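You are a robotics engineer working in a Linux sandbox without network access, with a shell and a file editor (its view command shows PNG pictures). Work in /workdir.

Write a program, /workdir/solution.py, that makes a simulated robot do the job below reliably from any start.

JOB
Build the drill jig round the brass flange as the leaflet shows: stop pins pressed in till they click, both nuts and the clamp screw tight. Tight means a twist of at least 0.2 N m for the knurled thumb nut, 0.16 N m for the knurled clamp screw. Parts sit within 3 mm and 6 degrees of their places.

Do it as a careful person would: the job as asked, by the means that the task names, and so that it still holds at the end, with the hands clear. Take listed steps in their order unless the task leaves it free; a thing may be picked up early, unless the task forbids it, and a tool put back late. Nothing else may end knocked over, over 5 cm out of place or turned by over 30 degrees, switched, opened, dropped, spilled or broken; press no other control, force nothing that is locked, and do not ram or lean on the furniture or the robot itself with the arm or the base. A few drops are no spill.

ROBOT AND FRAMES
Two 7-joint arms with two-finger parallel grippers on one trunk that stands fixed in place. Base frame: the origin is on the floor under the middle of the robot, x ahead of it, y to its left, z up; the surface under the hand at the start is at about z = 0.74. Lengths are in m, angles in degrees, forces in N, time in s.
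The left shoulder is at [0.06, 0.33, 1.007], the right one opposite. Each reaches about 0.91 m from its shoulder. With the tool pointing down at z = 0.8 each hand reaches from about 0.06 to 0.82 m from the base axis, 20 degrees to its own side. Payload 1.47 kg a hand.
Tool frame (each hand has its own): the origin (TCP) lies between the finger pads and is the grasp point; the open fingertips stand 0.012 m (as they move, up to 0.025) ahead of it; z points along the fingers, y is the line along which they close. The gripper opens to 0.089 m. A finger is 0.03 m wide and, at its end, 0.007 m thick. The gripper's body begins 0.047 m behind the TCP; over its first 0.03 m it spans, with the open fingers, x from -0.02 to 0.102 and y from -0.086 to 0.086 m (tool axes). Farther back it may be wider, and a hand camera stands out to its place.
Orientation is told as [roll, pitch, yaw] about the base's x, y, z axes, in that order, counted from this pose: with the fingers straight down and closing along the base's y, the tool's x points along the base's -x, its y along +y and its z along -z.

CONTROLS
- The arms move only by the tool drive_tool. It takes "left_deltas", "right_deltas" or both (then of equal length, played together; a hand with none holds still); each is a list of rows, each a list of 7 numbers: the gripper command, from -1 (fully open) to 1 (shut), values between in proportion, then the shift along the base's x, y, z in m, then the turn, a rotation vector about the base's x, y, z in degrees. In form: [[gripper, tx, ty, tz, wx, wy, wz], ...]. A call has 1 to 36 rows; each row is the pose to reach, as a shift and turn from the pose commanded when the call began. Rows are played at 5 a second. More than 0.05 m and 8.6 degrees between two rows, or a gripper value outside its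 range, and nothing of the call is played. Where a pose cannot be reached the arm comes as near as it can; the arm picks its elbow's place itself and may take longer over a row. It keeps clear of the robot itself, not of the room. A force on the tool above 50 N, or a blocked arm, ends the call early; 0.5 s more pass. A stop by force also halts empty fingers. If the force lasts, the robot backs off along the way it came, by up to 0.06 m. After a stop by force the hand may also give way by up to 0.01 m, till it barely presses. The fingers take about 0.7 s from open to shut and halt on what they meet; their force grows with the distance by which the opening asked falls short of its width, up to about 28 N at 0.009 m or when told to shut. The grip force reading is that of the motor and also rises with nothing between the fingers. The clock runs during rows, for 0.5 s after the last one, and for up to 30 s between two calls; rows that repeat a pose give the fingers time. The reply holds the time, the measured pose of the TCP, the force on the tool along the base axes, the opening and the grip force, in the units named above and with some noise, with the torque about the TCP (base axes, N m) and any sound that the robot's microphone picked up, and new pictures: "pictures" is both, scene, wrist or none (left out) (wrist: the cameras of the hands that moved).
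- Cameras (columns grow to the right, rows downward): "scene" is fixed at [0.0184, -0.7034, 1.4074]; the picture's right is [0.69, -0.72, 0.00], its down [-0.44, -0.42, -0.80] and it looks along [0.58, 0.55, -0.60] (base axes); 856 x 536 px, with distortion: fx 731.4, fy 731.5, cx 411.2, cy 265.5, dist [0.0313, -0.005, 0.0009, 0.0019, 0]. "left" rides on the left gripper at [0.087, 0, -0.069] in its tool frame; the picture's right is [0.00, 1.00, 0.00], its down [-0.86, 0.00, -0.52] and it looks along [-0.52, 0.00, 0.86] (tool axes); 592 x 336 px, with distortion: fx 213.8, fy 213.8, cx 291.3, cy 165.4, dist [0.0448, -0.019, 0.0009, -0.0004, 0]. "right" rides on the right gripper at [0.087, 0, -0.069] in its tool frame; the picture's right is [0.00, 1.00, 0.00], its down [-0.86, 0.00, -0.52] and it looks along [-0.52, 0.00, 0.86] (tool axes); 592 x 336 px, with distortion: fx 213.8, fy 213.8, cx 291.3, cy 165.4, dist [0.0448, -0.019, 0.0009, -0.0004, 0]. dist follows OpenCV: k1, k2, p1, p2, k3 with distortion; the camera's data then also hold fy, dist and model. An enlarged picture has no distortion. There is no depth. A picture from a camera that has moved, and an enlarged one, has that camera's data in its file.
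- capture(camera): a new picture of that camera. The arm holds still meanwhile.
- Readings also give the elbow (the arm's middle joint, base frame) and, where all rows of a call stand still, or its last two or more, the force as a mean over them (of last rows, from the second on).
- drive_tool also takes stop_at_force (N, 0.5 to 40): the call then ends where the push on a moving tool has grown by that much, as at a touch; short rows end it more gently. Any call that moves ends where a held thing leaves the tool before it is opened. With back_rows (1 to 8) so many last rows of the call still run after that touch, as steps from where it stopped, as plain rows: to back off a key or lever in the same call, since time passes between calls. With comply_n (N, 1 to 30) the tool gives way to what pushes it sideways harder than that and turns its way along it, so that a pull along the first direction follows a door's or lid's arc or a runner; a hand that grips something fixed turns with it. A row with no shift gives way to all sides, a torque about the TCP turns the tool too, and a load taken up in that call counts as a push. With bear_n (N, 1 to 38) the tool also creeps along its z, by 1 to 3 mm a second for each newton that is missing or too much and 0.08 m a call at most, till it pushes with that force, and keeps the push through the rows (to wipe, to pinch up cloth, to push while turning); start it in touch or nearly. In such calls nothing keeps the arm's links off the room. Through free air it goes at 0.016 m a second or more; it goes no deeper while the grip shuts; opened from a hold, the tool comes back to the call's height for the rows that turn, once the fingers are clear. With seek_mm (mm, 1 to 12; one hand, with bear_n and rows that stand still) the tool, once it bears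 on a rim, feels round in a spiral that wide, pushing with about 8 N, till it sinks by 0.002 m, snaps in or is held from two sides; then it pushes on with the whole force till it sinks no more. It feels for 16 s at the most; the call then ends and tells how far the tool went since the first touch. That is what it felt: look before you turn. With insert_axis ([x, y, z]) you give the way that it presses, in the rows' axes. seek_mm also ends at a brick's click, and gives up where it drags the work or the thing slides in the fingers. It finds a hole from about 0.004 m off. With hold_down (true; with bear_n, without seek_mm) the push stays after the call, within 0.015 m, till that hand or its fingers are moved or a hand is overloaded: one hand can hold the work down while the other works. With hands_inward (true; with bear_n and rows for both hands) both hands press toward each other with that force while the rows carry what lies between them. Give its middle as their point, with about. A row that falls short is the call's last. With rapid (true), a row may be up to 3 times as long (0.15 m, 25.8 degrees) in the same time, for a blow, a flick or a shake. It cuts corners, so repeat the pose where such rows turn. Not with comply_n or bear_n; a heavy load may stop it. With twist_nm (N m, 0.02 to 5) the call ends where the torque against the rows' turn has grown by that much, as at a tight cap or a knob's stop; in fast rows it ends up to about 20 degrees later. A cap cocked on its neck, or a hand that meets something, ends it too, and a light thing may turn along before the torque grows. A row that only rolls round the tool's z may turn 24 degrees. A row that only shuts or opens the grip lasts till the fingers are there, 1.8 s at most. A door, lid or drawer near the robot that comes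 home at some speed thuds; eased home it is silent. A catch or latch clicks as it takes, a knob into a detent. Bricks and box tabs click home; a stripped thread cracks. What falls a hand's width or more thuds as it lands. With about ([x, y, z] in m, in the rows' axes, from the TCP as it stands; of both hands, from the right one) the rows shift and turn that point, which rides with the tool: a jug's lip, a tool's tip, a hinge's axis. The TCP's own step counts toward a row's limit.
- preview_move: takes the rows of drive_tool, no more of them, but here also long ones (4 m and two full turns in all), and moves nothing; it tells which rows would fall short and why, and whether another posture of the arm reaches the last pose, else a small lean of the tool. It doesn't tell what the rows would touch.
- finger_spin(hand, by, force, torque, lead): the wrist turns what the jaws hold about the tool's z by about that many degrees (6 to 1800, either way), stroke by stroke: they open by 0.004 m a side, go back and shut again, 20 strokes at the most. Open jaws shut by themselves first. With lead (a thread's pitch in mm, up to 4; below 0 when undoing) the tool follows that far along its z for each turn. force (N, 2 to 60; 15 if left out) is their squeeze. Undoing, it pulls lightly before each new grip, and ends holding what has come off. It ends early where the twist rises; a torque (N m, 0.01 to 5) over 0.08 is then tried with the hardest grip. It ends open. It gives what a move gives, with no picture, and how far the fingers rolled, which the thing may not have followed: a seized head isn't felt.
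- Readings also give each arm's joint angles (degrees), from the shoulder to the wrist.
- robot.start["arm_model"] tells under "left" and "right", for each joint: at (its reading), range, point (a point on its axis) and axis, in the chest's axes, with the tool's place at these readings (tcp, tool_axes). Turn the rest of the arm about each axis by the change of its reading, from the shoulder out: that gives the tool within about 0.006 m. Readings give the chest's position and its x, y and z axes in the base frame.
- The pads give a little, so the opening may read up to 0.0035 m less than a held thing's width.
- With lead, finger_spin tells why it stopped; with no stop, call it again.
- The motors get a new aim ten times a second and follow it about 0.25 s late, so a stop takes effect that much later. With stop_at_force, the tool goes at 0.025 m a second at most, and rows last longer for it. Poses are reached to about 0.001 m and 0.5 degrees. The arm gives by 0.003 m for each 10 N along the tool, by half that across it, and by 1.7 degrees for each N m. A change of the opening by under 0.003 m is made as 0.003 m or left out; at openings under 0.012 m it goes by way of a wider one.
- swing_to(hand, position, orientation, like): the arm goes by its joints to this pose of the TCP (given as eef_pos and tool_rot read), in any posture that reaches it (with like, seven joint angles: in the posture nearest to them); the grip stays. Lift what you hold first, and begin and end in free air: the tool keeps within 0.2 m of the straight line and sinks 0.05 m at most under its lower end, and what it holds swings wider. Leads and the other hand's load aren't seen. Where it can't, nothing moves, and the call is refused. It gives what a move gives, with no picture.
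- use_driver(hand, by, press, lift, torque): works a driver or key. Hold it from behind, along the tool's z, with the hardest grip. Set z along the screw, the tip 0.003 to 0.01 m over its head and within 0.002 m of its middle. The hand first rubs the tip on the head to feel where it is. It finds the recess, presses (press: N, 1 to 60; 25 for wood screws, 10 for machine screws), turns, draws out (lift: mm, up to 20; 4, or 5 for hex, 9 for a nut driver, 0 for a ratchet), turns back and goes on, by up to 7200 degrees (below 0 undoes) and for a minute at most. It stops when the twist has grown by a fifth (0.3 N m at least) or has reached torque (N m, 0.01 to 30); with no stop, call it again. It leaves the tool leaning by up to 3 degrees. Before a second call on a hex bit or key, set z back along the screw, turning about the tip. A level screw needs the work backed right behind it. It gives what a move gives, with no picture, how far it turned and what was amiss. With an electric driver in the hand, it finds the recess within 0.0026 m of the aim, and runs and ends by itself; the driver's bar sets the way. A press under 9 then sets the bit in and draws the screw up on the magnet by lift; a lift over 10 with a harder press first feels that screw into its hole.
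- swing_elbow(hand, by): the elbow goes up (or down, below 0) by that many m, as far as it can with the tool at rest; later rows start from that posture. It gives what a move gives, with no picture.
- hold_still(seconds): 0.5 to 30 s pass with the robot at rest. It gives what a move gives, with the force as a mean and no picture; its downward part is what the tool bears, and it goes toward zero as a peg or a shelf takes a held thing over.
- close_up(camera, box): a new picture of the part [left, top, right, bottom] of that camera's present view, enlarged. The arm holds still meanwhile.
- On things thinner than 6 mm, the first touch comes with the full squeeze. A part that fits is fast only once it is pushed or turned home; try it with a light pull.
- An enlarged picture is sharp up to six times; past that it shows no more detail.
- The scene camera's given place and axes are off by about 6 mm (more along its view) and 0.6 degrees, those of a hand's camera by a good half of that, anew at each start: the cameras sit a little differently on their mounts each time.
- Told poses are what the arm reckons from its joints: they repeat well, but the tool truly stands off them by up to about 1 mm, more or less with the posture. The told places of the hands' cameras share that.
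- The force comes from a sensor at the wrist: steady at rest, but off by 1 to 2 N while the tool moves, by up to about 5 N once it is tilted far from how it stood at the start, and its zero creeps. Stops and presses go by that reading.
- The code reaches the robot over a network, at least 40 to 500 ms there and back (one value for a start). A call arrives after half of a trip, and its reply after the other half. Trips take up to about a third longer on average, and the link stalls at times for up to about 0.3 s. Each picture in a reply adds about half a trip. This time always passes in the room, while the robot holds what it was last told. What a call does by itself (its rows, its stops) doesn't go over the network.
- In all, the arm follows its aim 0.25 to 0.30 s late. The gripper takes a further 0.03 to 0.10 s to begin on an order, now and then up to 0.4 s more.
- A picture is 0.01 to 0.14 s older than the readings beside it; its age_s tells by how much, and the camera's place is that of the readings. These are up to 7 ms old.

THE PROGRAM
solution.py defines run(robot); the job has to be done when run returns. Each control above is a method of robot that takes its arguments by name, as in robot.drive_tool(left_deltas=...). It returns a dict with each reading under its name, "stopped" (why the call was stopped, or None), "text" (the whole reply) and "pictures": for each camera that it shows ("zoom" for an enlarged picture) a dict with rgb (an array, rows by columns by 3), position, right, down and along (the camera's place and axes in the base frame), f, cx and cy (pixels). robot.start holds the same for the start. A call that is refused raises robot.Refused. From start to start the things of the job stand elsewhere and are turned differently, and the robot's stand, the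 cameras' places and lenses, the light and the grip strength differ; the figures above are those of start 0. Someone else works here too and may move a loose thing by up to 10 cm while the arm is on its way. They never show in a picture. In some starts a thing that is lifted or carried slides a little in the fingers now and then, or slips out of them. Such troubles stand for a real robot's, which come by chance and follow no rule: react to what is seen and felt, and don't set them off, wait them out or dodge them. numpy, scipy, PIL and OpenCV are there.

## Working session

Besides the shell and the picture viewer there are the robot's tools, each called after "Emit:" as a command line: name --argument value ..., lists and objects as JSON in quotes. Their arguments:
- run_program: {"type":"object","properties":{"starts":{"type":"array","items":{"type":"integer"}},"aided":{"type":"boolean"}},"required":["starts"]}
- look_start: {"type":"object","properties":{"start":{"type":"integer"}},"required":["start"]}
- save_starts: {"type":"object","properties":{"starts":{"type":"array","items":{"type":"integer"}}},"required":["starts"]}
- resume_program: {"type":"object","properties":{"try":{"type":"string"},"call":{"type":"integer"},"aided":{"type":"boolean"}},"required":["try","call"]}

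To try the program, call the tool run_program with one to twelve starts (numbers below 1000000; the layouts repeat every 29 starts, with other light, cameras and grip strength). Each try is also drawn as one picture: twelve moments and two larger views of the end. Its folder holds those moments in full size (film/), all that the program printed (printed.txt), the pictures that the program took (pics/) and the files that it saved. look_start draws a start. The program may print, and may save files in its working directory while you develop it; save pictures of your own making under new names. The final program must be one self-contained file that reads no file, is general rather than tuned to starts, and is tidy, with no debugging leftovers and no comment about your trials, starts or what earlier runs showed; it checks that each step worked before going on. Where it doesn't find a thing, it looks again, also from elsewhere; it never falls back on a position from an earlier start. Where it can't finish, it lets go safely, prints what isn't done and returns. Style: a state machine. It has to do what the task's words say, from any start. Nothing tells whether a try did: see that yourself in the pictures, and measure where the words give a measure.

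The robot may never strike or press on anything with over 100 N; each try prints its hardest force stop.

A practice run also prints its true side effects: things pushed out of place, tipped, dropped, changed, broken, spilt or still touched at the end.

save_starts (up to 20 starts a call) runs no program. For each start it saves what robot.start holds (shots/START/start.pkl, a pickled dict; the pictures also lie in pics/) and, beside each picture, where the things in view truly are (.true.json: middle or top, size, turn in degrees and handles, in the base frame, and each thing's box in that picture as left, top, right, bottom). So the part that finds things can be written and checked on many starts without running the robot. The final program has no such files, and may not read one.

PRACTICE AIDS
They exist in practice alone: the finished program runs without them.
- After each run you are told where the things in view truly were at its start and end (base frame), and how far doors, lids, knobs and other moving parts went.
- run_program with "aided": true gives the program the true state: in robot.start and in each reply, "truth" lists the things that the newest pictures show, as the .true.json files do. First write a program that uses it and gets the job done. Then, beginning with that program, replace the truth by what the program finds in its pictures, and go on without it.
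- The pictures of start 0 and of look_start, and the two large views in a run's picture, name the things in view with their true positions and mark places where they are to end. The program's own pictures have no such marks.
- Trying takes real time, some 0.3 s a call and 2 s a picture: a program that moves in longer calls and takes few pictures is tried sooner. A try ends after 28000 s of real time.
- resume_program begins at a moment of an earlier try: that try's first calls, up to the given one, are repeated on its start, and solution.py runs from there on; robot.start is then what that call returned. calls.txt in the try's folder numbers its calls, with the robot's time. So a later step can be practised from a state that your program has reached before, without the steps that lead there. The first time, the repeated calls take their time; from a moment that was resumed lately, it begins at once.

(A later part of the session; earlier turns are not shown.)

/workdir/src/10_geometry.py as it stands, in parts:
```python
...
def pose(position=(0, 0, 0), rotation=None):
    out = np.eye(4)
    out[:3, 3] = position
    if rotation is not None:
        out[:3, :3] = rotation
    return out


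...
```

Emit:
run_program --starts '[59,68,78,64,82,77,83,70,73,84]'

```text
start 59: the program ran to its end; ended at 503 s after 384 calls; force stops 0; side effects: none; picture: runs/024_start59/film.png
truly, at the start (base frame, m): jig base middle [0.41, -0.28, 0.78], turned -26.0 degrees; rest bar middle [0.637, 0.032, 0.748], turned -173.0 degrees; spacer pillar middle [0.563, -0.249, 0.76], turned 70.0 degrees; thick washer middle [0.501, -0.453, 0.774], turned -90.0 degrees; rest bar middle [0.609, -0.166, 0.748], turned -41.0 degrees; spacer pillar middle [0.606, -0.093, 0.778], turned -116.0 degrees; thick washer middle [0.501, -0.513, 0.774], turned -90.0 degrees; centre spigot middle [0.511, -0.163, 0.755], turned -129.0 degrees; brass flange middle [0.482, -0.065, 0.766], turned 61.0 degrees; clamp pad middle [0.692, 0.012, 0.747], turned 133.0 degrees; drill bush middle [0.591, -0.308, 0.754], turned 176.0 degrees; drill bush middle [0.73, -0.392, 0.754], turned 156.0 degrees; drill bush middle [0.339, -0.437, 0.754], turned -52.0 degrees; drill bush middle [0.568, -0.57, 0.754], turned 68.0 degrees; bush plate middle [0.72, -0.279, 0.761], turned -96.0 degrees; stop pin middle [0.632, -0.349, 0.746], turned -160.0 degrees
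truly, at the end (base frame, m): jig base middle [0.41, -0.28, 0.78], turned -25.0 degrees; rest bar middle [0.401, -0.298, 0.762], turned -26.0 degrees; spacer pillar middle [0.563, -0.249, 0.76], turned 70.0 degrees; thick washer middle [0.501, -0.453, 0.774], turned -90.0 degrees; rest bar middle [0.418, -0.262, 0.762], turned 155.0 degrees; spacer pillar middle [0.606, -0.093, 0.778], turned -116.0 degrees; thick washer middle [0.501, -0.513, 0.774], turned -90.0 degrees; centre spigot middle [0.41, -0.28, 0.763], turned -124.0 degrees; brass flange middle [0.482, -0.065, 0.766], turned 61.0 degrees; clamp pad middle [0.692, 0.012, 0.747], turned 133.0 degrees; drill bush middle [0.591, -0.308, 0.754], turned 176.0 degrees; drill bush middle [0.73, -0.392, 0.754], turned 156.0 degrees; drill bush middle [0.339, -0.437, 0.754], turned -52.0 degrees; drill bush middle [0.568, -0.57, 0.754], turned 68.0 degrees; bush plate middle [0.72, -0.279, 0.761], turned -96.0 degrees; stop pin middle [0.385, -0.03, 0.759], turned -89.0 degrees

start 68: the program ran to its end; ended at 583 s after 397 calls; force stops 1, the hardest at 50 N; side effects: jig pin is still touched; picture: runs/024_start68/film.png
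truly, at the start (base frame, m): jig base middle [0.545, -0.183, 0.78], turned -90.0 degrees; rest bar middle [0.457, -0.103, 0.748], turned -64.0 degrees; spacer pillar middle [0.45, 0.083, 0.76], turned 98.0 degrees; thick washer middle [0.505, -0.351, 0.774], turned -87.0 degrees; rest bar middle [0.773, -0.168, 0.748], turned -88.0 degrees; spacer pillar middle [0.743, 0.136, 0.76], turned 176.0 degrees; thick washer middle [0.509, -0.411, 0.774], turned -87.0 degrees; centre spigot middle [0.42, 0.022, 0.755], turned -117.0 degrees; brass flange middle [0.627, -0.011, 0.766], turned 121.0 degrees; clamp pad middle [0.58, 0.127, 0.747], turned 91.0 degrees; drill bush middle [0.414, -0.114, 0.754], turned -73.0 degrees; drill bush middle [0.624, -0.187, 0.754], turned 180.0 degrees; drill bush middle [0.425, -0.296, 0.754], turned 43.0 degrees; drill bush middle [0.458, -0.177, 0.754], turned -118.0 degrees; bush plate middle [0.706, -0.169, 0.761], turned -93.0 degrees; stop pin middle [0.819, 0.083, 0.746], turned -157.0 degrees
truly, at the end (base frame, m): jig base middle [0.545, -0.183, 0.78], turned -90.0 degrees; rest bar middle [0.564, -0.183, 0.762], turned -90.0 degrees; spacer pillar middle [0.45, 0.083, 0.76], turned 98.0 degrees; thick washer middle [0.505, -0.351, 0.774], turned -87.0 degrees; rest bar middle [0.525, -0.182, 0.762], turned -90.0 degrees; spacer pillar middle [0.743, 0.136, 0.76], turned 176.0 degrees; thick washer middle [0.509, -0.411, 0.774], turned -87.0 degrees; centre spigot middle [0.545, -0.183, 0.763], turned -146.0 degrees; brass flange middle [0.627, -0.011, 0.766], turned 121.0 degrees; clamp pad middle [0.58, 0.127, 0.747], turned 91.0 degrees; drill bush middle [0.414, -0.114, 0.754], turned -73.0 degrees; drill bush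 middle [0.624, -0.187, 0.754], turned 180.0 degrees; drill bush middle [0.425, -0.296, 0.754], turned 43.0 degrees; drill bush middle [0.458, -0.177, 0.754], turned -118.0 degrees; bush plate middle [0.706, -0.169, 0.761], turned -93.0 degrees; stop pin middle [0.58, -0.163, 0.767], turned 105.0 degrees

start 78: the program ran to its end; ended at 546 s after 411 calls; force stops 0; side effects: none; picture: runs/024_start78/film.png
truly, at the start (base frame, m): jig base middle [0.545, -0.183, 0.78], turned -90.0 degrees; rest bar middle [0.686, 0.129, 0.748], turned 132.0 degrees; spacer pillar middle [0.651, 0.1, 0.75], turned -1.0 degrees; thick washer middle [0.508, -0.357, 0.774], turned -92.0 degrees; rest bar middle [0.588, 0.095, 0.745], turned -156.0 degrees; spacer pillar middle [0.756, 0.11, 0.76], turned -27.0 degrees; thick washer middle [0.507, -0.417, 0.774], turned -92.0 degrees; centre spigot middle [0.674, -0.071, 0.755], turned -59.0 degrees; brass flange middle [0.478, 0.102, 0.76], turned 136.0 degrees; clamp pad middle [0.615, -0.013, 0.76], turned -90.0 degrees; drill bush middle [0.443, -0.257, 0.754], turned -3.0 degrees; drill bush middle [0.707, -0.296, 0.754], turned 135.0 degrees; drill bush middle [0.431, -0.176, 0.754], turned -171.0 degrees; drill bush middle [0.639, -0.233, 0.754], turned -56.0 degrees; bush plate middle [0.699, -0.184, 0.761], turned -90.0 degrees; stop pin middle [0.836, 0.072, 0.746], turned 98.0 degrees
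truly, at the end (base frame, m): jig base middle [0.545, -0.183, 0.78], turned -90.0 degrees; rest bar middle [0.565, -0.183, 0.762], turned -90.0 degrees; spacer pillar middle [0.652, 0.1, 0.75], turned -1.0 degrees; thick washer middle [0.508, -0.357, 0.774], turned -92.0 degrees; rest bar middle [0.588, 0.095, 0.745], turned -156.0 degrees; spacer pillar middle [0.756, 0.11, 0.76], turned -27.0 degrees; thick washer middle [0.507, -0.417, 0.774], turned -92.0 degrees; centre spigot middle [0.674, -0.071, 0.755], turned -59.0 degrees; brass flange middle [0.478, 0.102, 0.76], turned 136.0 degrees; clamp pad middle [0.615, -0.013, 0.76], turned -90.0 degrees; drill bush middle [0.443, -0.257, 0.754], turned -3.0 degrees; drill bush middle [0.707, -0.296, 0.754], turned 135.0 degrees; drill bush middle [0.431, -0.176, 0.754], turned -171.0 degrees; drill bush middle [0.639, -0.233, 0.754], turned -56.0 degrees; bush plate middle [0.699, -0.184, 0.761], turned -90.0 degrees; stop pin middle [0.836, 0.072, 0.746], turned 98.0 degrees

start 64: the program ran to its end; ended at 673 s after 416 calls; force stops 0; side effects: none; picture: runs/024_start64/film.png
truly, at the start (base frame, m): jig base middle [0.551, -0.21, 0.78], turned 176.0 degrees; rest bar middle [0.648, -0.056, 0.748], turned 162.0 degrees; spacer pillar middle [0.535, 0.127, 0.76], turned 86.0 degrees; thick washer middle [0.493, -0.372, 0.774], turned -90.0 degrees; rest bar middle [0.46, -0.087, 0.748], turned 101.0 degrees; spacer pillar middle [0.744, 0.067, 0.778], turned -73.0 degrees; thick washer middle [0.493, -0.432, 0.774], turned -90.0 degrees; centre spigot middle [0.592, -0.084, 0.755], turned 19.0 degrees; brass flange middle [0.476, -0.011, 0.766], turned 170.0 degrees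; clamp pad middle [0.516, -0.102, 0.747], turned -90.0 degrees; drill bush middle [0.303, -0.4, 0.754], turned 115.0 degrees; drill bush middle [0.762, -0.151, 0.754], turned 31.0 degrees; drill bush middle [0.734, -0.305, 0.754], turned 116.0 degrees; drill bush middle [0.403, -0.234, 0.754], turned -93.0 degrees; bush plate middle [0.702, -0.182, 0.761], turned -89.0 degrees; stop pin middle [0.402, -0.158, 0.746], turned -63.0 degrees
truly, at the end (base frame, m): jig base middle [0.551, -0.21, 0.78], turned 176.0 degrees; rest bar middle [0.553, -0.19, 0.762], turned 175.0 degrees; spacer pillar middle [0.535, 0.127, 0.76], turned 86.0 degrees; thick washer middle [0.493, -0.372, 0.774], turned -90.0 degrees; rest bar middle [0.55, -0.23, 0.762], turned -4.0 degrees; spacer pillar middle [0.744, 0.067, 0.778], turned -73.0 degrees; thick washer middle [0.493, -0.432, 0.774], turned -90.0 degrees; centre spigot middle [0.551, -0.21, 0.763], turned 168.0 degrees; brass flange middle [0.476, -0.011, 0.766], turned 170.0 degrees; clamp pad middle [0.516, -0.102, 0.747], turned -90.0 degrees; drill bush middle [0.303, -0.4, 0.754], turned 115.0 degrees; drill bush middle [0.762, -0.151, 0.754], turned 31.0 degrees; drill bush middle [0.734, -0.305, 0.754], turned 116.0 degrees; drill bush middle [0.403, -0.234, 0.754], turned -93.0 degrees; bush plate middle [0.702, -0.182, 0.761], turned -89.0 degrees; stop pin middle [0.528, -0.243, 0.767], turned 56.0 degrees

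start 82: the program ran to its end; ended at 575 s after 333 calls; force stops 0; side effects: jig pin is still touched; picture: runs/024_start82/film.png
truly, at the start (base frame, m): jig base middle [0.545, -0.233, 0.78], turned -90.0 degrees; rest bar middle [0.635, -0.107, 0.759], turned -57.0 degrees; spacer pillar middle [0.659, -0.031, 0.778], turned 40.0 degrees; thick washer middle [0.415, -0.396, 0.774], turned -91.0 degrees; rest bar middle [0.76, -0.122, 0.748], turned -84.0 degrees; spacer pillar middle [0.601, 0.049, 0.76], turned -173.0 degrees; thick washer middle [0.414, -0.456, 0.774], turned -91.0 degrees; centre spigot middle [0.656, 0.081, 0.755], turned 13.0 degrees; brass flange middle [0.478, -0.075, 0.764], turned -3.0 degrees; clamp pad middle [0.413, -0.177, 0.747], turned -32.0 degrees; drill bush middle [0.633, -0.258, 0.754], turned 52.0 degrees; drill bush middle [0.465, -0.168, 0.754], turned -91.0 degrees; drill bush middle [0.627, -0.212, 0.754], turned -89.0 degrees; drill bush middle [0.736, -0.391, 0.754], turned -134.0 degrees; bush plate middle [0.691, -0.252, 0.761], turned -90.0 degrees; stop pin middle [0.419, 0.013, 0.746], turned -180.0 degrees
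truly, at the end (base frame, m): jig base middle [0.545, -0.233, 0.78], turned -90.0 degrees; rest bar middle [0.565, -0.233, 0.762], turned -90.0 degrees; spacer pillar middle [0.659, -0.031, 0.778], turned 40.0 degrees; thick washer middle [0.415, -0.396, 0.774], turned -91.0 degrees; rest bar middle [0.525, -0.232, 0.762], turned -90.0 degrees; spacer pillar middle [0.601, 0.049, 0.76], turned -173.0 degrees; thick washer middle [0.414, -0.456, 0.774], turned -91.0 degrees; centre spigot middle [0.545, -0.233, 0.763], turned -16.0 degrees; brass flange middle [0.478, -0.075, 0.764], turned -3.0 degrees; clamp pad middle [0.413, -0.177, 0.747], turned -32.0 degrees; drill bush middle [0.633, -0.258, 0.754], turned 52.0 degrees; drill bush middle [0.465, -0.168, 0.754], turned -91.0 degrees; drill bush middle [0.627, -0.212, 0.754], turned -89.0 degrees; drill bush middle [0.736, -0.391, 0.754], turned -134.0 degrees; bush plate middle [0.691, -0.252, 0.761], turned -90.0 degrees; stop pin middle [0.58, -0.253, 0.767], turned 150.0 degrees

start 77: the program ran to its end; ended at 651 s after 547 calls; force stops 0; side effects: none; picture: runs/024_start77/film.png
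truly, at the start (base frame, m): jig base middle [0.545, -0.212, 0.78], turned 151.0 degrees; rest bar middle [0.685, -0.081, 0.766], turned 36.0 degrees; spacer pillar middle [0.799, 0.044, 0.76], turned -55.0 degrees; thick washer middle [0.501, -0.403, 0.774], turned -90.0 degrees; rest bar middle [0.554, 0.07, 0.748], turned 95.0 degrees; spacer pillar middle [0.73, 0.007, 0.778], turned 68.0 degrees; thick washer middle [0.501, -0.463, 0.774], turned -90.0 degrees; centre spigot middle [0.71, 0.052, 0.755], turned 62.0 degrees; brass flange middle [0.451, -0.025, 0.761], turned 171.0 degrees; clamp pad middle [0.508, 0.074, 0.747], turned 63.0 degrees; drill bush middle [0.627, -0.519, 0.749], turned -170.0 degrees; drill bush middle [0.68, -0.52, 0.754], turned -34.0 degrees; drill bush middle [0.509, -0.341, 0.754], turned 93.0 degrees; drill bush middle [0.418, -0.271, 0.754], turned 81.0 degrees; bush plate middle [0.724, -0.242, 0.761], turned -107.0 degrees; stop pin middle [0.559, -0.109, 0.746], turned -29.0 degrees
truly, at the end (base frame, m): jig base middle [0.545, -0.212, 0.78], turned 151.0 degrees; rest bar middle [0.536, -0.229, 0.762], turned -28.0 degrees; spacer pillar middle [0.799, 0.044, 0.76], turned -55.0 degrees; thick washer middle [0.501, -0.403, 0.774], turned -90.0 degrees; rest bar middle [0.555, -0.195, 0.762], turned -29.0 degrees; spacer pillar middle [0.732, 0.01, 0.778], turned 68.0 degrees; thick washer middle [0.501, -0.463, 0.774], turned -90.0 degrees; centre spigot middle [0.545, -0.212, 0.763], turned 20.0 degrees; brass flange middle [0.446, -0.019, 0.759], turned 180.0 degrees; clamp pad middle [0.508, 0.074, 0.747], turned 63.0 degrees; drill bush middle [0.627, -0.519, 0.749], turned -170.0 degrees; drill bush middle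 [0.68, -0.52, 0.754], turned -34.0 degrees; drill bush middle [0.509, -0.341, 0.754], turned 93.0 degrees; drill bush middle [0.418, -0.271, 0.754], turned 81.0 degrees; bush plate middle [0.724, -0.242, 0.761], turned -107.0 degrees; stop pin middle [0.559, -0.109, 0.746], turned -29.0 degrees

start 83: the program ran to its end; ended at 692 s after 476 calls; force stops 0; side effects: none; picture: runs/024_start83/film.png
truly, at the start (base frame, m): jig base middle [0.595, -0.233, 0.78], turned -90.0 degrees; rest bar middle [0.498, -0.091, 0.748], turned -48.0 degrees; spacer pillar middle [0.762, -0.126, 0.75], turned 2.0 degrees; thick washer middle [0.551, -0.403, 0.774], turned -90.0 degrees; rest bar middle [0.47, -0.152, 0.748], turned 25.0 degrees; spacer pillar middle [0.775, -0.347, 0.76], turned -178.0 degrees; thick washer middle [0.551, -0.463, 0.774], turned -90.0 degrees; centre spigot middle [0.683, -0.149, 0.755], turned -140.0 degrees; brass flange middle [0.491, 0.04, 0.748], turned -90.0 degrees; clamp pad middle [0.859, 0.015, 0.747], turned 97.0 degrees; drill bush middle [0.685, -0.294, 0.754], turned 54.0 degrees; drill bush middle [0.807, -0.523, 0.754], turned -95.0 degrees; drill bush middle [0.496, -0.263, 0.754], turned -50.0 degrees; drill bush middle [0.684, -0.231, 0.754], turned -55.0 degrees; bush plate middle [0.745, -0.233, 0.761], turned -90.0 degrees; stop pin middle [0.632, 0.074, 0.746], turned -95.0 degrees
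truly, at the end (base frame, m): jig base middle [0.595, -0.233, 0.78], turned -90.0 degrees; rest bar middle [0.576, -0.233, 0.762], turned 90.0 degrees; spacer pillar middle [0.762, -0.126, 0.75], turned 2.0 degrees; thick washer middle [0.551, -0.403, 0.774], turned -90.0 degrees; rest bar middle [0.615, -0.231, 0.764], turned 90.0 degrees; spacer pillar middle [0.775, -0.347, 0.76], turned -178.0 degrees; thick washer middle [0.551, -0.463, 0.774], turned -90.0 degrees; centre spigot middle [0.595, -0.233, 0.763], turned -143.0 degrees; brass flange middle [0.491, 0.04, 0.748], turned -90.0 degrees; clamp pad middle [0.859, 0.015, 0.747], turned 97.0 degrees; drill bush middle [0.685, -0.294, 0.754], turned 54.0 degrees; drill bush middle [0.807, -0.523, 0.754], turned -95.0 degrees; drill bush middle [0.496, -0.263, 0.754], turned -50.0 degrees; drill bush middle [0.684, -0.231, 0.754], turned -55.0 degrees; bush plate middle [0.745, -0.233, 0.761], turned -90.0 degrees; stop pin middle [0.63, -0.253, 0.771], turned 74.0 degrees

start 70: the program ran to its end; ended at 577 s after 330 calls; force stops 0; side effects: jig flange is still touched; picture: runs/024_start70/film.png
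truly, at the start (base frame, m): jig base middle [0.595, -0.233, 0.78], turned -90.0 degrees; rest bar middle [0.493, 0.035, 0.748], turned 136.0 degrees; spacer pillar middle [0.84, 0.065, 0.76], turned -165.0 degrees; thick washer middle [0.551, -0.403, 0.774], turned -90.0 degrees; rest bar middle [0.545, -0.033, 0.766], turned -48.0 degrees; spacer pillar middle [0.664, 0.078, 0.76], turned 119.0 degrees; thick washer middle [0.551, -0.463, 0.774], turned -90.0 degrees; centre spigot middle [0.675, -0.345, 0.755], turned -175.0 degrees; brass flange middle [0.484, -0.121, 0.748], turned 176.0 degrees; clamp pad middle [0.544, 0.04, 0.752], turned -77.0 degrees; drill bush middle [0.479, -0.226, 0.754], turned -77.0 degrees; drill bush middle [0.687, -0.239, 0.754], turned -18.0 degrees; drill bush middle [0.478, -0.288, 0.754], turned -148.0 degrees; drill bush middle [0.603, -0.52, 0.754], turned 59.0 degrees; bush plate middle [0.745, -0.233, 0.761], turned -90.0 degrees; stop pin middle [0.802, -0.282, 0.746], turned -105.0 degrees
truly, at the end (base frame, m): jig base middle [0.595, -0.233, 0.78], turned -90.0 degrees; rest bar middle [0.575, -0.232, 0.762], turned -90.0 degrees; spacer pillar middle [0.84, 0.065, 0.76], turned -165.0 degrees; thick washer middle [0.551, -0.403, 0.774], turned -90.0 degrees; rest bar middle [0.615, -0.233, 0.762], turned 90.0 degrees; spacer pillar middle [0.664, 0.078, 0.76], turned 119.0 degrees; thick washer middle [0.551, -0.463, 0.774], turned -90.0 degrees; centre spigot middle [0.595, -0.233, 0.763], turned -164.0 degrees; brass flange middle [0.484, -0.121, 0.773], turned 176.0 degrees; clamp pad middle [0.544, 0.04, 0.752], turned -77.0 degrees; drill bush middle [0.479, -0.226, 0.754], turned -77.0 degrees; drill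 bush middle [0.687, -0.239, 0.754], turned -18.0 degrees; drill bush middle [0.478, -0.288, 0.754], turned -148.0 degrees; drill bush middle [0.603, -0.52, 0.754], turned 59.0 degrees; bush plate middle [0.745, -0.233, 0.761], turned -90.0 degrees; stop pin middle [0.63, -0.253, 0.767], turned 104.0 degrees

start 73: the program ran to its end; ended at 780 s after 521 calls; force stops 0; side effects: plates box was pushed out of place; picture: runs/024_start73/film.png
truly, at the start (base frame, m): jig base middle [0.595, -0.183, 0.78], turned -90.0 degrees; rest bar middle [0.729, 0.106, 0.748], turned -78.0 degrees; spacer pillar middle [0.645, -0.007, 0.778], turned -111.0 degrees; thick washer middle [0.551, -0.353, 0.774], turned -90.0 degrees; rest bar middle [0.674, 0.108, 0.748], turned -21.0 degrees; spacer pillar middle [0.496, 0.014, 0.75], turned -93.0 degrees; thick washer middle [0.551, -0.413, 0.774], turned -90.0 degrees; centre spigot middle [0.422, -0.029, 0.755], turned 39.0 degrees; brass flange middle [0.554, 0.082, 0.76], turned -2.0 degrees; clamp pad middle [0.471, 0.068, 0.747], turned -99.0 degrees; drill bush middle [0.389, -0.337, 0.754], turned 32.0 degrees; drill bush middle [0.753, -0.467, 0.754], turned -49.0 degrees; drill bush middle [0.507, -0.192, 0.754], turned 0.0 degrees; drill bush middle [0.653, -0.461, 0.754], turned 142.0 degrees; bush plate middle [0.768, -0.183, 0.761], turned -84.0 degrees; stop pin middle [0.691, -0.093, 0.746], turned -97.0 degrees
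truly, at the end (base frame, m): jig base middle [0.595, -0.183, 0.78], turned -90.0 degrees; rest bar middle [0.575, -0.181, 0.764], turned -90.0 degrees; spacer pillar middle [0.645, -0.007, 0.778], turned -111.0 degrees; thick washer middle [0.551, -0.353, 0.774], turned -90.0 degrees; rest bar middle [0.614, -0.183, 0.762], turned 90.0 degrees; spacer pillar middle [0.496, 0.014, 0.75], turned -93.0 degrees; thick washer middle [0.551, -0.413, 0.774], turned -90.0 degrees; centre spigot middle [0.385, 0.019, 0.755], turned -179.0 degrees; brass flange middle [0.554, 0.082, 0.76], turned -2.0 degrees; clamp pad middle [0.471, 0.068, 0.747], turned -99.0 degrees; drill bush middle [0.389, -0.337, 0.754], turned 32.0 degrees; drill bush middle [0.753, -0.467, 0.754], turned -49.0 degrees; drill bush middle [0.507, -0.192, 0.754], turned 0.0 degrees; drill bush middle [0.653, -0.461, 0.754], turned 142.0 degrees; bush plate middle [0.768, -0.183, 0.761], turned -84.0 degrees; stop pin middle [0.691, -0.093, 0.746], turned -97.0 degrees

start 84: the program ran to its end; ended at 589 s after 408 calls; force stops 0; side effects: jig pin is still touched; picture: runs/024_start84/film.png
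truly, at the start (base frame, m): jig base middle [0.537, -0.205, 0.78], turned -83.0 degrees; rest bar middle [0.565, 0.121, 0.748], turned 110.0 degrees; spacer pillar middle [0.617, 0.114, 0.76], turned 65.0 degrees; thick washer middle [0.551, -0.353, 0.774], turned -90.0 degrees; rest bar middle [0.641, -0.109, 0.748], turned -104.0 degrees; spacer pillar middle [0.661, 0.022, 0.778], turned -63.0 degrees; thick washer middle [0.551, -0.413, 0.774], turned -90.0 degrees; centre spigot middle [0.416, -0.135, 0.755], turned -167.0 degrees; brass flange middle [0.497, 0.022, 0.76], turned 40.0 degrees; clamp pad middle [0.714, 0.077, 0.747], turned -115.0 degrees; drill bush middle [0.654, -0.174, 0.754], turned 101.0 degrees; drill bush middle [0.626, -0.264, 0.754], turned -152.0 degrees; drill bush middle [0.378, -0.227, 0.754], turned -60.0 degrees; drill bush middle [0.772, -0.452, 0.755], turned 64.0 degrees; bush plate middle [0.745, -0.183, 0.761], turned -90.0 degrees; stop pin middle [0.719, 0.131, 0.746], turned 35.0 degrees
truly, at the end (base frame, m): jig base middle [0.537, -0.205, 0.78], turned -83.0 degrees; rest bar middle [0.518, -0.208, 0.762], turned 96.0 degrees; spacer pillar middle [0.617, 0.114, 0.76], turned 65.0 degrees; thick washer middle [0.551, -0.353, 0.774], turned -90.0 degrees; rest bar middle [0.556, -0.202, 0.762], turned -83.0 degrees; spacer pillar middle [0.661, 0.022, 0.778], turned -63.0 degrees; thick washer middle [0.551, -0.413, 0.774], turned -90.0 degrees; centre spigot middle [0.537, -0.205, 0.763], turned -179.0 degrees; brass flange middle [0.497, 0.022, 0.76], turned 40.0 degrees; clamp pad middle [0.714, 0.077, 0.747], turned -115.0 degrees; drill bush middle [0.654, -0.174, 0.754], turned 101.0 degrees; drill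 bush middle [0.626, -0.264, 0.754], turned -152.0 degrees; drill bush middle [0.378, -0.227, 0.754], turned -60.0 degrees; drill bush middle [0.772, -0.452, 0.755], turned 64.0 degrees; bush plate middle [0.745, -0.183, 0.761], turned -90.0 degrees; stop pin middle [0.4, 0.031, 0.84], turned 90.0 degrees
```

```bash
cd /workdir; for s in 59 68 78 64 82 77 83 70 73 84; do echo "== $s"; grep -E "^(rest bar|spigot|stop pin|flange|clamp pad|pillar)[ 0-9]*:|Error|^end|GUARD|swing round" runs/024_start$s/log.txt | cut -c1-170; done; head -60 runs/024_start70/log.txt | cut -c1-200
```

```text
== 59
rest bar 1: the right hand was stopped: stopped in row 8 (right hand): the force on the tool changed by as much as was asked; the commanded pose now lies on the row's lin
stop pin 1: the pin would not go in
stop pin 1: the pin would not go in
GUARD
end 384 cpu 266 real 2177 mem 533
== 68
rest bar 1: the base is not to be seen
rest bar 2: no bar is to be had
stop pin 2: the right hand was stopped: stopped in row 4 (right hand): the force on the tool passed its limit at 50 N (the readings are from after the stop); the commande
GUARD
end 397 cpu 258 real 2215 mem 484
== 78
rest bar 1: the base is not to be seen
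rest bar 1: the bar needs another grip
rest bar 1: the left hand was stopped: stopped in row 8 (left hand): the force on the tool changed by as much as was asked; the commanded pose now lies on the row's line,
rest bar 2: no bar is to be had
rest bar 2: the left hand was stopped: stopped in row 8 (left hand): the force on the tool changed by as much as was asked; the commanded pose now lies on the row's line,
rest bar 2: no bar is to be had
GUARD
end 411 cpu 453 real 2249 mem 510
== 64
rest bar 1: the base is not to be seen
rest bar 2: no bar is to be had
spigot: the fingers have not closed on the spigot as they should
GUARD
end 416 cpu 191 real 2160 mem 472
== 82
rest bar 2: no bar is to be had
stop pin 1: the pin would not go in
stop pin 1: the pin would not go in
GUARD
end 333 cpu 210 real 2162 mem 414
== 77
stop pin 1: the left hand was stopped: stopped in row 9 (left hand): the force on the tool changed by as much as was asked; the commanded pose now lies on the row's line,
stop pin 2: the right hand was stopped: stopped in row 7 (right hand): the force on the tool changed by as much as was asked; the commanded pose now lies on the row's lin
stop pin 2: the right hand was stopped: stopped in row 7 (right hand): the force on the tool changed by as much as was asked; the commanded pose now lies on the row's lin
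stop pin 2: the left hand was stopped: stopped in row 7 (left hand): the force on the tool changed by as much as was asked; the commanded pose now lies on the row's line,
stop pin 2: the left hand was stopped: stopped in row 7 (left hand): the force on the tool changed by as much as was asked; the commanded pose now lies on the row's line,
GUARD
end 547 cpu 218 real 2162 mem 362
== 83
rest bar 2: the right hand was stopped: stopped in row 9 (right hand): the force on the tool changed by as much as was asked; the commanded pose now lies on the row's lin
rest bar 2: the right hand was stopped: stopped in row 8 (right hand): the force on the tool changed by as much as was asked; the commanded pose now lies on the row's lin
rest bar 2: the right hand was stopped: stopped in row 9 (right hand): the force on the tool changed by as much as was asked; the commanded pose now lies on the row's lin
rest bar 2: the right hand was stopped: stopped in row 8 (right hand): the force on the tool changed by as much as was asked; the commanded pose now lies on the row's lin
GUARD
end 476 cpu 236 real 2196 mem 808
== 70
stop pin 2: the pin would not go in
GUARD
end 330 cpu 184 real 2180 mem 362
== 73
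rest bar 1: the base is not to be seen
rest bar 1: the bar is not in its seat
spigot: the spigot has slipped from the fingers
spigot: the right hand was stopped: stopped in row 17 (right hand): the arm was blocked (forearm on something outside); the commanded pose is now the measured one
   swing round left 
spigot: the right hand was stopped: stopped in row 9 (right hand): the arm was blocked (forearm on something outside); the commanded pose is now the measured one
GUARD
end 521 cpu 192 real 2272 mem 484
== 84
rest bar 1: the base is not to be seen
stop pin 1: the pin would not go in
stop pin 1: the pin would not go in
GUARD
end 408 cpu 180 real 2153 mem 472
prepare 0 t=0 r=0 rest bar 1
survey 2 t=7 r=10 rest bar 1
calibrate 46 t=48 r=73 rest bar 1
   calibrated right [-2.7, 0.7, -5.4, -0.2, 0.0, -0.4] [0.87, 0.81, 0.87, 0.83] o000
   calibrated left [5.3, 3.7, -3.3, 0.4, 0.1, -0.2] [0.78, 0.77] o001
take_stock 68 t=89 r=127 rest bar 1
   blob red 476.33 [0.7959, -0.2755, 0.755] ('pin', np.float64(0.66), array([ 0.804, -0.282,  0.746])) 
   blob red 381.85 [0.7572, 0.0655, 0.755] ('pin', np.float64(0.65), array([0.76 , 0.07 , 0.748])) 
   blob black 1627.20 [0.767, -0.5402, 0.755] None 
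   blob black 1599.69 [0.7919, -0.5297, 0.755] None 
   blob black 649.25 [0.4782, -0.287, 0.755] ('bush', np.float64(0.77), array([ 0.48 , -0.289,  0.755])) 
   blob black 643.46 [0.48, -0.2239, 0.755] ('bush', np.float64(0.8), array([ 0.481, -0.225,  0.753])) 
   blob black 546.68 [0.6118, -0.5194, 0.755] ('bush', np.float64(0.74), array([ 0.605, -0.521,  0.755])) 
   blob black 497.42 [0.6914, -0.2422, 0.755] ('bush', np.float64(0.72), array([ 0.689, -0.24 ,  0.754])) 
   blob black 365.01 [0.3348, -0.6224, 0.755] None 
   blob black 289.41 [0.2233, -0.2315, 0.755] None 
   blob black 177.83 [0.6231, -0.4405, 0.755] ('bush', np.float64(0.0), array([ 0.61 , -0.455,  0.772])) 
   blob black 177.77 [0.713, -0.1157, 0.755] None 
   blob black 167.72 [0.63, -0.4451, 0.755] None 
   blob black 165.37 [0.2969, 0.0583, 0.755] None 
   blob black 141.66 [0.7242, -0.3985, 0.755] None 
   blob black 141.31 [0.7239, -0.4598, 0.755] None 
   blob black 140.21 [0.6661, -0.3987, 0.755] None 
   blob black 137.53 [0.6655, -0.4598, 0.755] ('bush', np.float64(0.3), array([ 0.668, -0.467,  0.753])) 
   blob black 128.01 [0.3653, -0.1442, 0.755] None 
   blob black 116.56 [0.7489, 0.0977, 0.755] None 
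   blob brass 4501.36 [0.4855, -0.12, 0.755] ('flange', np.float64(0.72), array([ 0.486, -0.122,  0.748])) 
   blob brass 391.75 [0.5471, -0.4534, 0.755] ('washer', np.float64(0.69), array([ 0.553, -0.465,  0.776])) 
   blob brass 357.74 [0.5469, -0.3899, 0.755] ('washer', np.float64(0.64), array([ 0.553, -0.404,  0.774])) 
   blob brass 164.97 [0.9063, -0.4738, 0.755] None 
   blob brass 144.80 [0.9033, -0.4593, 0.755] None 
   blob brass 136.18 [0.6893, -0.2968, 0.755] ('screw', np.float64(0.74), array([ 0.689, -0.299,  0.754])) 
   blob brass 55.06 [0.6693, 0.0903, 0.755] None 
   blob brass 47.05 [0.7016, -0.5049, 0.755] None 
   blob brass 46.49 [0.8747, -0.4526, 0.755] None 
   blob steel 1512.65 [0.2122, -0.0909, 0.755] ('bar', np.float64(0.3), array([ 0.224, -0.086,  0.75 ])) 
   blob steel 917.60 [0.2299, -0.3013, 0.755] ('bar', np.float64(0.34), array([ 0.223, -0.294,  0.749])) 
   blob steel 816.92 [0.6095, -0.4022, 0.755] ('nut', np.float64(0.78), array([ 0.61 , -0.403,  0.773])) 
   blob steel 804.48 [0.5453, 0.0422, 0.755] ('pad', np.float64(0.59), array([0.545, 0.04 , 0.752])) 
   blob steel 664.00 [0.6067, -0.4494, 0.755] ('nut', np.float64(0.74), array([ 0.61 , -0.464,  0.773])) 
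   blob steel 528.40 [0.2113, -0.3997, 0.755] ('bar', np.float64(0.49), array([ 0.22 , -0.391,  0.762])) 
   blob steel 425.67 [0.6789, -0.3425, 0.755] ('spigot', np.float64(0.82), array([ 0.677, -0.345,  0.755])) 
   blob steel 378.74 [0.542, -0.0234, 0.755] ('bar', np.float64(0.7), array([ 0.547, -0.033,  0.767])) 
   blob steel 323.96 [0.4934, 0.0337, 0.755] ('bar', np.float64(0.63), array([0.495, 0.035, 0.75 ])) 
   blob steel 258.23 [0.6649, 0.0633, 0.755] ('pillar', np.float64(0.73), array([0.666, 0.079, 0.76 ])) 
   blob steel 226.15 [0.8565, 0.0863, 0.755] ('pillar', np.float64(0.68), array([0.841, 0.066, 0.762])) 
   blob steel 198.46 [0.2189, -0.1883, 0.755] ('bar', np.float64(0.32), array([ 0.22 , -0.194,  0.746])) 
   blob steel 196.16 [0.1643, 0.1652, 0.755] ('nut', np.float64(0.38), array([0.169, 0.165, 0.751])) 
   blob steel 193.81 [0.2189, 0.2088, 0.755] ('bar', np.float64(0.39), array([0.222, 0.211, 0.76 ])) 
   found [('plate', [0.747, -0.233, 0.761], 0, 0.69), ('spigot', [0.677, -0.345, 0.755], 0, 0.82), ('bush', [0.481, -0.225, 0.754], 0, 0.8), ('nut', [0.61, -0.403, 0.773], 0, 0.78), ('bush', [0.48, -0
choose 68 t=89 r=312 rest bar 1
   direct right 0.20 [0.5468, -0.033, 0.766] 0 tilt 0 10.0mm 
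fetch 68 t=89 r=312 rest bar 1
   part True [-0.0, 0.6, -0.1, -0.3, -1.1, 1.0] 0.76 o002
   stereo [-0.3, 0.1, 0.0, 0.2, 0.8, -0.1] 0.74 
bring 78 t=136 r=364 rest bar 1
   load bar [0.5, -0.4, 0.5, 0.2, 0.3, -0.4] 0.66 o003
   base [0.6, -0.4, 0.2, -0.0, 0.0, 0.1] 0.85 
   load bar [0.1, -0.6, -1.0, 0.5, 0.2, -0.1] 0.73 o004
   base [0.0, 0.1, 0.1, -0.0, -0.0, -0.0] 0.81 
```

```bash
cd /workdir; free -m; nproc; cat /sys/fs/cgroup/memory.max /sys/fs/cgroup/memory.events /sys/fs/cgroup/cpu.max 2>/dev/null; cat > dev/lg.sh <<'E'
#!/bin/bash
# lg.sh run_start [from to]: log without the blob lines
grep -v "^   blob" /workdir/runs/$1/log.txt | sed 's/np.float64//g; s/; the commanded pose.*//; s/the force on the tool changed by as much as was asked/force/' | cut -c1-${W:-150} | sed -n "${2:-1},${3:-999}p"
E
chmod +x dev/lg.sh; dev/lg.sh 024_start70 6 200 | grep -v "^   base\|^   part\|^   stereo\|^   load"
```

```text
               total        used        free      shared  buff/cache   available
Mem:            3984         349        3583          13         277        3635
Swap:              0           0           0
2
take_stock 68 t=89 r=127 rest bar 1
   found [('plate', [0.747, -0.233, 0.761], 0, 0.69), ('spigot', [0.677, -0.345, 0.755], 0, 0.82), ('bush', [0.481, -0.225, 0.754], 0, 0.8), ('nut', [
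choose 68 t=89 r=312 rest bar 1
   direct right 0.20 [0.5468, -0.033, 0.766] 0 tilt 0 10.0mm 
fetch 68 t=89 r=312 rest bar 1
bring 78 t=136 r=364 rest bar 1
insert 85 t=146 r=385 rest bar 1
   down 1.8mm [-0.3, -0.2, 0.7] [0.5, -0.2, 1.8]mm 
   push 5 1.6mm [0.9, -1.0, 0.2] [-1.0, -0.3, -0.7]mm 
   down -0.7mm [0.5, -0.6, 0.8] [-0.9, -0.4, -0.7]mm 
check 91 t=157 r=403 rest bar 1
   seated [0.68, -1.14, 1.67] 0.80 False o005
accept 94 t=160 r=408 rest bar 1
choose 94 t=160 r=408 rest bar 2
   direct right 0.20 [0.495, 0.0352, 0.748] 0 tilt 0 10.0mm 
fetch 94 t=160 r=408 rest bar 2
bring 102 t=175 r=428 rest bar 2
insert 109 t=184 r=450 rest bar 2
   down 2.0mm [-0.6, -0.5, 0.4] [0.5, -0.1, 2.0]mm 
   push 5 1.6mm [0.7, -2.4, 0.5] [-0.8, -0.7, -0.8]mm 
   down -0.7mm [-0.2, -0.3, 0.7] [-0.7, -0.8, -0.7]mm 
check 115 t=195 r=472 rest bar 2
   seated [1.24, -3.26, 0.78] 0.84 False o009
accept 118 t=199 r=477 rest bar 2
choose 118 t=199 r=477 spigot
   direct right 0.0mm [0.6768, -0.3454, 0.755] 0 tilt 0 24.0mm 
fetch 118 t=199 r=477 spigot
bring 126 t=212 r=496 spigot
insert 133 t=218 r=511 spigot
   down 3.3mm [-0.5, 0.2, 0.2] [-0.1, -0.0, 3.3]mm 
   push 5 1.2mm [-1.3, -0.2, 6.2] [-0.0, -0.1, 3.3]mm 
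   down 3.4mm [0.1, 0.2, 1.1] [0.2, -0.1, 3.4]mm 
   push 5 1.6mm [0.5, -0.4, 4.1] [-0.3, -0.0, 3.3]mm 
   down 3.4mm [0.3, 0.1, 0.8] [-0.0, -0.1, 3.4]mm 
   push 5 2.0mm [0.2, -0.1, 4.4] [0.1, 0.2, 3.3]mm 
   down 3.4mm [-0.4, 0.1, 1.3] [0.1, 0.1, 3.4]mm 
   push 5 2.4mm [0.5, 0.5, 3.4] [-0.1, 0.5, 3.3]mm 
   push 7 0.0mm [-0.3, 0.8, 5.2] [-0.0, 0.4, 3.3]mm 
   push 13 0.0mm [-1.2, 1.3, 12.0] [-0.1, 0.3, 3.2]mm 
   push 15 0.0mm [-0.8, 1.0, 15.1] [-0.1, 0.3, 3.2]mm 
check 151 t=252 r=597 spigot
   seated [0.24, 0.03, 0.2] 0.91 False o013
accept 154 t=255 r=603 spigot
choose 154 t=255 r=603 stop pin 1
   relay right 8.30 [0.8036, -0.2821, 0.7459] 90 tilt 15 38.0mm 
fetch 154 t=255 r=610 stop pin 1
set_down 162 t=269 r=628 stop pin 1
choose 169 t=282 r=654 stop pin 1
   give left 5.20 [0.4106, -0.0296, 0.7459] 90 tilt 0 12.0mm 
fetch 169 t=282 r=654 stop pin 1
hand_over 179 t=300 r=681 stop pin 1
   given [2.7, -0.2, -0.3, 0.1, -0.1, -0.1] 0.90 o017
bring 193 t=325 r=731 stop pin 1
insert 200 t=332 r=750 stop pin 1
   down 8.7mm [0.7, 0.2, 0.6] [0.1, 0.1, 8.7]mm 
   push 5 1.6mm [0.3, -0.1, 2.3] [0.2, 0.4, 7.1]mm 
   down 6.6mm [0.0, 0.1, -0.3] [0.0, 0.5, 6.6]mm 
   push 7 0.0mm [0.1, 0.3, 4.2] [-0.2, 0.2, 6.5]mm 
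   push 13 0.0mm [-0.1, -0.3, 8.5] [-0.5, 0.2, 5.1]mm 
   push 15 0.0mm [-0.3, 0.0, 12.1] [-0.6, 0.3, 3.8]mm 
check 210 t=349 r=792 stop pin 1
   seated [0.36, 3.9, 0.6] 0.86 False o020
press 213 t=352 r=797 stop pin 1
   push 42 0.0mm [0.3, -0.3, 5.3] [-0.0, 0.2, 4.3]mm 
   push 42 0.0mm [-0.2, -0.2, 10.6] [-0.2, 0.1, 4.2]mm 
   ! 219 ['heard: snap']
   push 42 0.0mm [0.8, 0.1, 10.7] [-0.6, -0.2, 0.7]mm 
check 220 t=364 r=821 stop pin 1
   seated [0.36, -0.06, 0.62] 0.86 True o021
accept 223 t=367 r=826 stop pin 1
choose 223 t=367 r=826 stop pin 2
   relay left 10.10 [0.7598, 0.0701, 0.746] 90 tilt 45 38.0mm 
fetch 223 t=367 r=827 stop pin 2
set_down 233 t=385 r=851 stop pin 2
choose 240 t=400 r=881 stop pin 2
   give left 5.10 [0.4103, -0.0304, 0.7459] 90 tilt 0 12.0mm 
fetch 240 t=400 r=881 stop pin 2
hand_over 248 t=413 r=900 stop pin 2
   given [2.8, -0.6, -0.0, -0.1, -0.2, -0.2] 0.90 o025
bring 261 t=437 r=951 stop pin 2
insert 268 t=444 r=973 stop pin 2
   down 9.4mm [0.4, 0.2, 0.6] [0.5, 0.2, 9.4]mm 
   push 5 1.6mm [1.3, 0.8, 4.0] [-0.3, -0.0, 8.8]mm 
   down 8.8mm [0.8, 0.2, 0.7] [-0.1, -0.0, 8.8]mm 
   push 5 2.0mm [1.4, 0.9, 3.3] [0.1, 0.1, 8.4]mm 
   down 8.4mm [0.5, 0.3, 0.9] [0.3, 0.3, 8.4]mm 
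   push 5 2.4mm [0.0, 0.7, 3.9] [-0.2, 0.2, 8.3]mm 
   down 8.3mm [0.6, 0.5, 0.5] [-0.2, 0.2, 8.3]mm 
   push 5 2.8mm [0.9, 1.1, 2.8] [-0.0, 0.1, 8.0]mm 
stop pin 2: the pin would not go in
bring 282 t=471 r=1055 stop pin 2
insert 289 t=477 r=1073 stop pin 2
   down 9.1mm [0.1, -0.1, 0.8] [0.9, 0.2, 9.1]mm 
   push 5 1.6mm [1.5, 1.0, 3.0] [-0.3, -0.1, 8.5]mm 
   down 8.5mm [0.4, 0.1, 0.4] [-0.1, -0.0, 8.5]mm 
   push 5 2.0mm [1.4, 0.7, 3.1] [-0.5, -0.0, 8.1]mm 
   down 8.1mm [0.4, 0.0, 0.7] [-0.3, 0.1, 8.1]mm 
   push 5 2.4mm [-1.1, 0.4, 3.7] [-0.3, -0.0, 7.6]mm 
   down 7.7mm [0.4, 0.5, 0.4] [-0.3, -0.0, 7.7]mm 
   push 5 2.8mm [0.2, 0.5, 3.6] [0.2, 0.1, 7.4]mm 
   push 7 0.0mm [-0.5, 1.1, 6.7] [0.1, -0.0, 7.4]mm 
   push 13 0.0mm [1.6, 0.8, 8.2] [-0.7, 0.1, 6.2]mm 
   push 15 0.0mm [-1.2, 0.0, 14.5] [-0.3, 0.3, 5.5]mm 
check 307 t=509 r=1156 stop pin 2
   seated [0.28, 4.97, 0.44] 0.89 False o030
press 310 t=512 r=1161 stop pin 2
   push 42 0.0mm [0.6, -0.2, 5.6] [-0.1, -0.0, 5.8]mm 
   push 42 0.0mm [0.2, 0.1, 10.6] [0.0, -0.1, 5.7]mm 
   push 42 0.0mm [-0.5, -0.1, 15.9] [-0.1, -0.1, 5.5]mm 
   push 42 0.0mm [-0.5, -0.6, 20.5] [-0.6, 0.2, 4.7]mm 
   ! 318 ['heard: snap']
   push 42 0.0mm [0.7, 0.4, 20.3] [-1.4, -0.2, 0.8]mm 
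check 319 t=528 r=1196 stop pin 2
   seated [0.2812, -0.1661, 1.1789] 0.90 True o031
accept 322 t=531 r=1902 stop pin 2
choose 322 t=531 r=1903 flange
   direct right 0.10 [0.4858, -0.1215, 0.748] 0 tilt 0 0.08 
fetch 322 t=531 r=1922 flange
GUARD
end 330 cpu 184 real 2180 mem 362
```

```bash
cd /workdir; dev/lg.sh 024_start73 1 200 | grep -v "^   base \|^   stereo\|^accept\|^choose"; grep "found" runs/024_start{68,64,82,78}/log.txt | grep -o "^[^:]*\|('bar'[^)]*)" | tr '\n' ' '
```

```text
prepare 0 t=0 r=0 rest bar 1
survey 2 t=8 r=9 rest bar 1
   bases [] 
rest bar 1: the base is not to be seen
recover 46 t=46 r=72 rest bar 1
survey 46 t=46 r=72 rest bar 1
calibrate 93 t=94 r=152 rest bar 1
   calibrated right [-0.8, -0.3, -5.1, 0.1, -0.1, -0.3] [0.88, 0.83, 0.87, 0.84] o000
   calibrated left [-0.3, 2.4, -3.0, 0.1, -0.1, -0.1] [0.77, 0.77] o001
take_stock 116 t=141 r=215 rest bar 1
   found [('plate', [0.768, -0.184, 0.761], 0, 0.77), ('bar', [0.614, -0.183, 0.763], 3, 0.62), ('nut', [0.608, -0.353, 0.773], 0, 0.8), ('bush', [0.7
revisit 116 t=141 r=365 rest bar 1
check 120 t=179 r=407 rest bar 1
   seated [0.21, -5.92, 0.29] 0.64 False o002
   seated [0.59, 3.11, 4.96] 0.48 False o003
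rest bar 1: the bar is not in its seat
recover 126 t=186 r=421 rest bar 1
survey 128 t=191 r=425 rest bar 1
take_stock 187 t=248 r=511 rest bar 1
   found [('plate', [0.768, -0.184, 0.761], 0, 0.69), ('bush', [0.507, -0.192, 0.754], 0, 0.81), ('bush', [0.653, -0.461, 0.754], 0, 0.81), ('nut', [0
   relay left 6.20 [0.6747, 0.1074, 0.748] 0 tilt 0 10.0mm 
fetch 187 t=248 r=526 rest bar 1
   part True [-1.0, 0.3, 0.1, -0.5, -0.1, 0.1] 0.60 o004
set_down 197 t=284 r=568 rest bar 1
   load bar [-0.5, -0.5, -0.3, 0.4, 0.3, 0.3] 0.68 o005
   direct right 0.20 [0.385, 0.0441, 0.748] 0 tilt 0 10.0mm 
fetch 204 t=296 r=588 rest bar 1
   part True [0.2, 0.1, -0.6, 0.2, -1.7, 0.2] 0.67 o006
bring 214 t=311 r=608 rest bar 1
   load bar [0.3, -0.9, -0.4, -1.3, 0.1, -0.3] 0.70 o007
   load bar [0.0, -0.6, -0.7, -0.4, -0.1, -0.1] 0.73 o008
insert 221 t=320 r=630 rest bar 1
   down 0.8mm [-0.5, -0.7, 0.6] [0.3, -0.8, 0.8]mm 
check 224 t=325 r=640 rest bar 1
   seated [0.64, 0.01, 1.69] 0.86 False o009
   relay left 7.00 [0.7293, 0.1059, 0.748] 0 tilt 0 10.0mm 
fetch 227 t=329 r=649 rest bar 2
   part True [-0.7, 0.2, 0.1, -0.1, -0.2, -0.5] 0.74 o010
set_down 237 t=348 r=670 rest bar 2
   load bar [-0.2, 0.6, -1.5, -0.9, -0.2, -0.1] 0.78 o011
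   direct right 0.10 [0.3854, 0.0443, 0.748] 0 tilt 0 10.0mm 
fetch 244 t=360 r=691 rest bar 2
   part True [0.6, -0.3, 0.3, 1.6, 0.1, -0.1] 0.79 o012
bring 254 t=376 r=714 rest bar 2
   load bar [0.1, -0.6, -0.7, -0.4, 0.3, -0.2] 0.78 o013
   load bar [0.1, -2.8, -1.8, -3.1, 0.4, -0.1] 0.76 o014
   load bar [-0.0, 0.4, -0.3, 1.1, 0.0, 0.1] 0.74 o015
insert 264 t=386 r=738 rest bar 2
   down 1.2mm [-0.1, 0.1, 1.1] [-0.3, 0.6, 1.2]mm 
check 267 t=392 r=748 rest bar 2
   seated [0.28, 1.64, 0.62] 0.72 False o016
   direct right 0.0mm [0.4228, -0.0295, 0.755] 0 tilt 0 24.0mm 
fetch 270 t=395 r=754 spigot
   part True [-0.1, -0.0, 0.0, 0.0, -0.2, -0.0] 0.89 o017
bring 278 t=406 r=770 spigot
spigot: the spigot has slipped from the fingers
recover 280 t=409 r=775 spigot
survey 282 t=412 r=779 spigot
   bases [(0.7801822702270389), (0.773387930472428)] 
take_stock 342 t=472 r=873 spigot
   found [('plate', [0.768, -0.184, 0.761], 0, 0.73), ('bush', [0.507, -0.192, 0.754], 0, 0.79), ('nut', [0.608, -0.353, 0.773], 0, 0.79), ('bush', [0
   give left 4.90 [0.354, 0.0125, 0.755] 180 tilt 0 24.0mm 
fetch 342 t=472 r=880 spigot
   part True [-1.0, 0.0, -0.3, 0.3, 0.0, 0.0] 0.83 o018
hand_over 352 t=498 r=914 spigot
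spigot: the right hand was stopped: stopped in row 17 (right hand): the arm was blocked (forearm on something outside)
recover 357 t=512 r=941 spigot
set_down 362 t=522 r=961 spigot
   load spigot [0.2, 0.3, -0.1, -0.0, 0.2, 0.0] 0.84 o019
survey 370 t=541 r=1003 spigot
   swing round left 
   bases [(0.8000589904527746), (0.799197485114256)] 
take_stock 432 t=604 r=1109 spigot
   found [('plate', [0.768, -0.184, 0.761], 0, 0.72), ('pillar', [0.645, -0.008, 0.778], 0, 0.82), ('bush', [0.508, -0.192, 0.754], 0, 0.8), ('nut', [
   give left 4.80 [0.4105, -0.0808, 0.755] 180 tilt 0 24.0mm 
fetch 432 t=604 r=1112 spigot
   part True [-0.4, 0.3, -0.2, 0.1, 0.1, -0.0] 0.78 o020
hand_over 443 t=629 r=1138 spigot
   given [-0.2, 0.1, 0.0, 0.1, -0.0, -0.1] 0.87 o021
spigot: the right hand was stopped: stopped in row 9 (right hand): the arm was blocked (forearm on something outside)
recover 450 t=644 r=1171 spigot
set_down 455 t=654 r=1188 spigot
   load spigot [0.5, 0.2, 0.2, -0.3, -0.2, 0.0] 0.89 o022
survey 463 t=671 r=1242 spigot
   bases [(0.8250531093595631), (0.823048831018676)] 
GUARD
end 521 cpu 192 real 2272 mem 484
runs/024_start68/log.txt ('bar', [0.456, -0.103, 0.748], 0, 0.66) ('bar', [0.815, 0.017, 0.749], 63, 0.58) runs/024_start68/log.txt ('bar', [0.773, -0.168, 0.748], 0, 0.68) runs/024_start64/log.txt ('bar', [0.46, -0.087, 0.748], 0, 0.68) ('bar', [0.8, 0.0, 0.746], 63, 0.62) runs/024_start64/log.txt ('bar', [0.648, -0.056, 0.748], 0, 0.63) runs/024_start64/log.txt runs/024_start82/log.txt ('bar', [0.564, -0.232, 0.751], 5, 0.62) ('bar', [0.636, -0.107, 0.759], 44, 0.65) runs/024_start82/log.txt ('bar', [0.76, -0.122, 0.748], 0, 0.7) runs/024_start78/log.txt ('bar', [0.588, 0.095, 0.745], 90, 0.59) ('bar', [0.686, 0.129, 0.748], 0, 0.58) runs/024_start78/log.txt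 ('bar', [0.92, 0.022, 0.755], 57, 0.68) ('bar', [0.686, 0.129, 0.748], 0, 0.5) runs/024_start78/log.txt ('bar', [0.588, 0.096, 0.745], 90, 0.61) runs/024_start78/log.txt ('bar', [0.92, 0.021, 0.755], 56, 0.69) 
```

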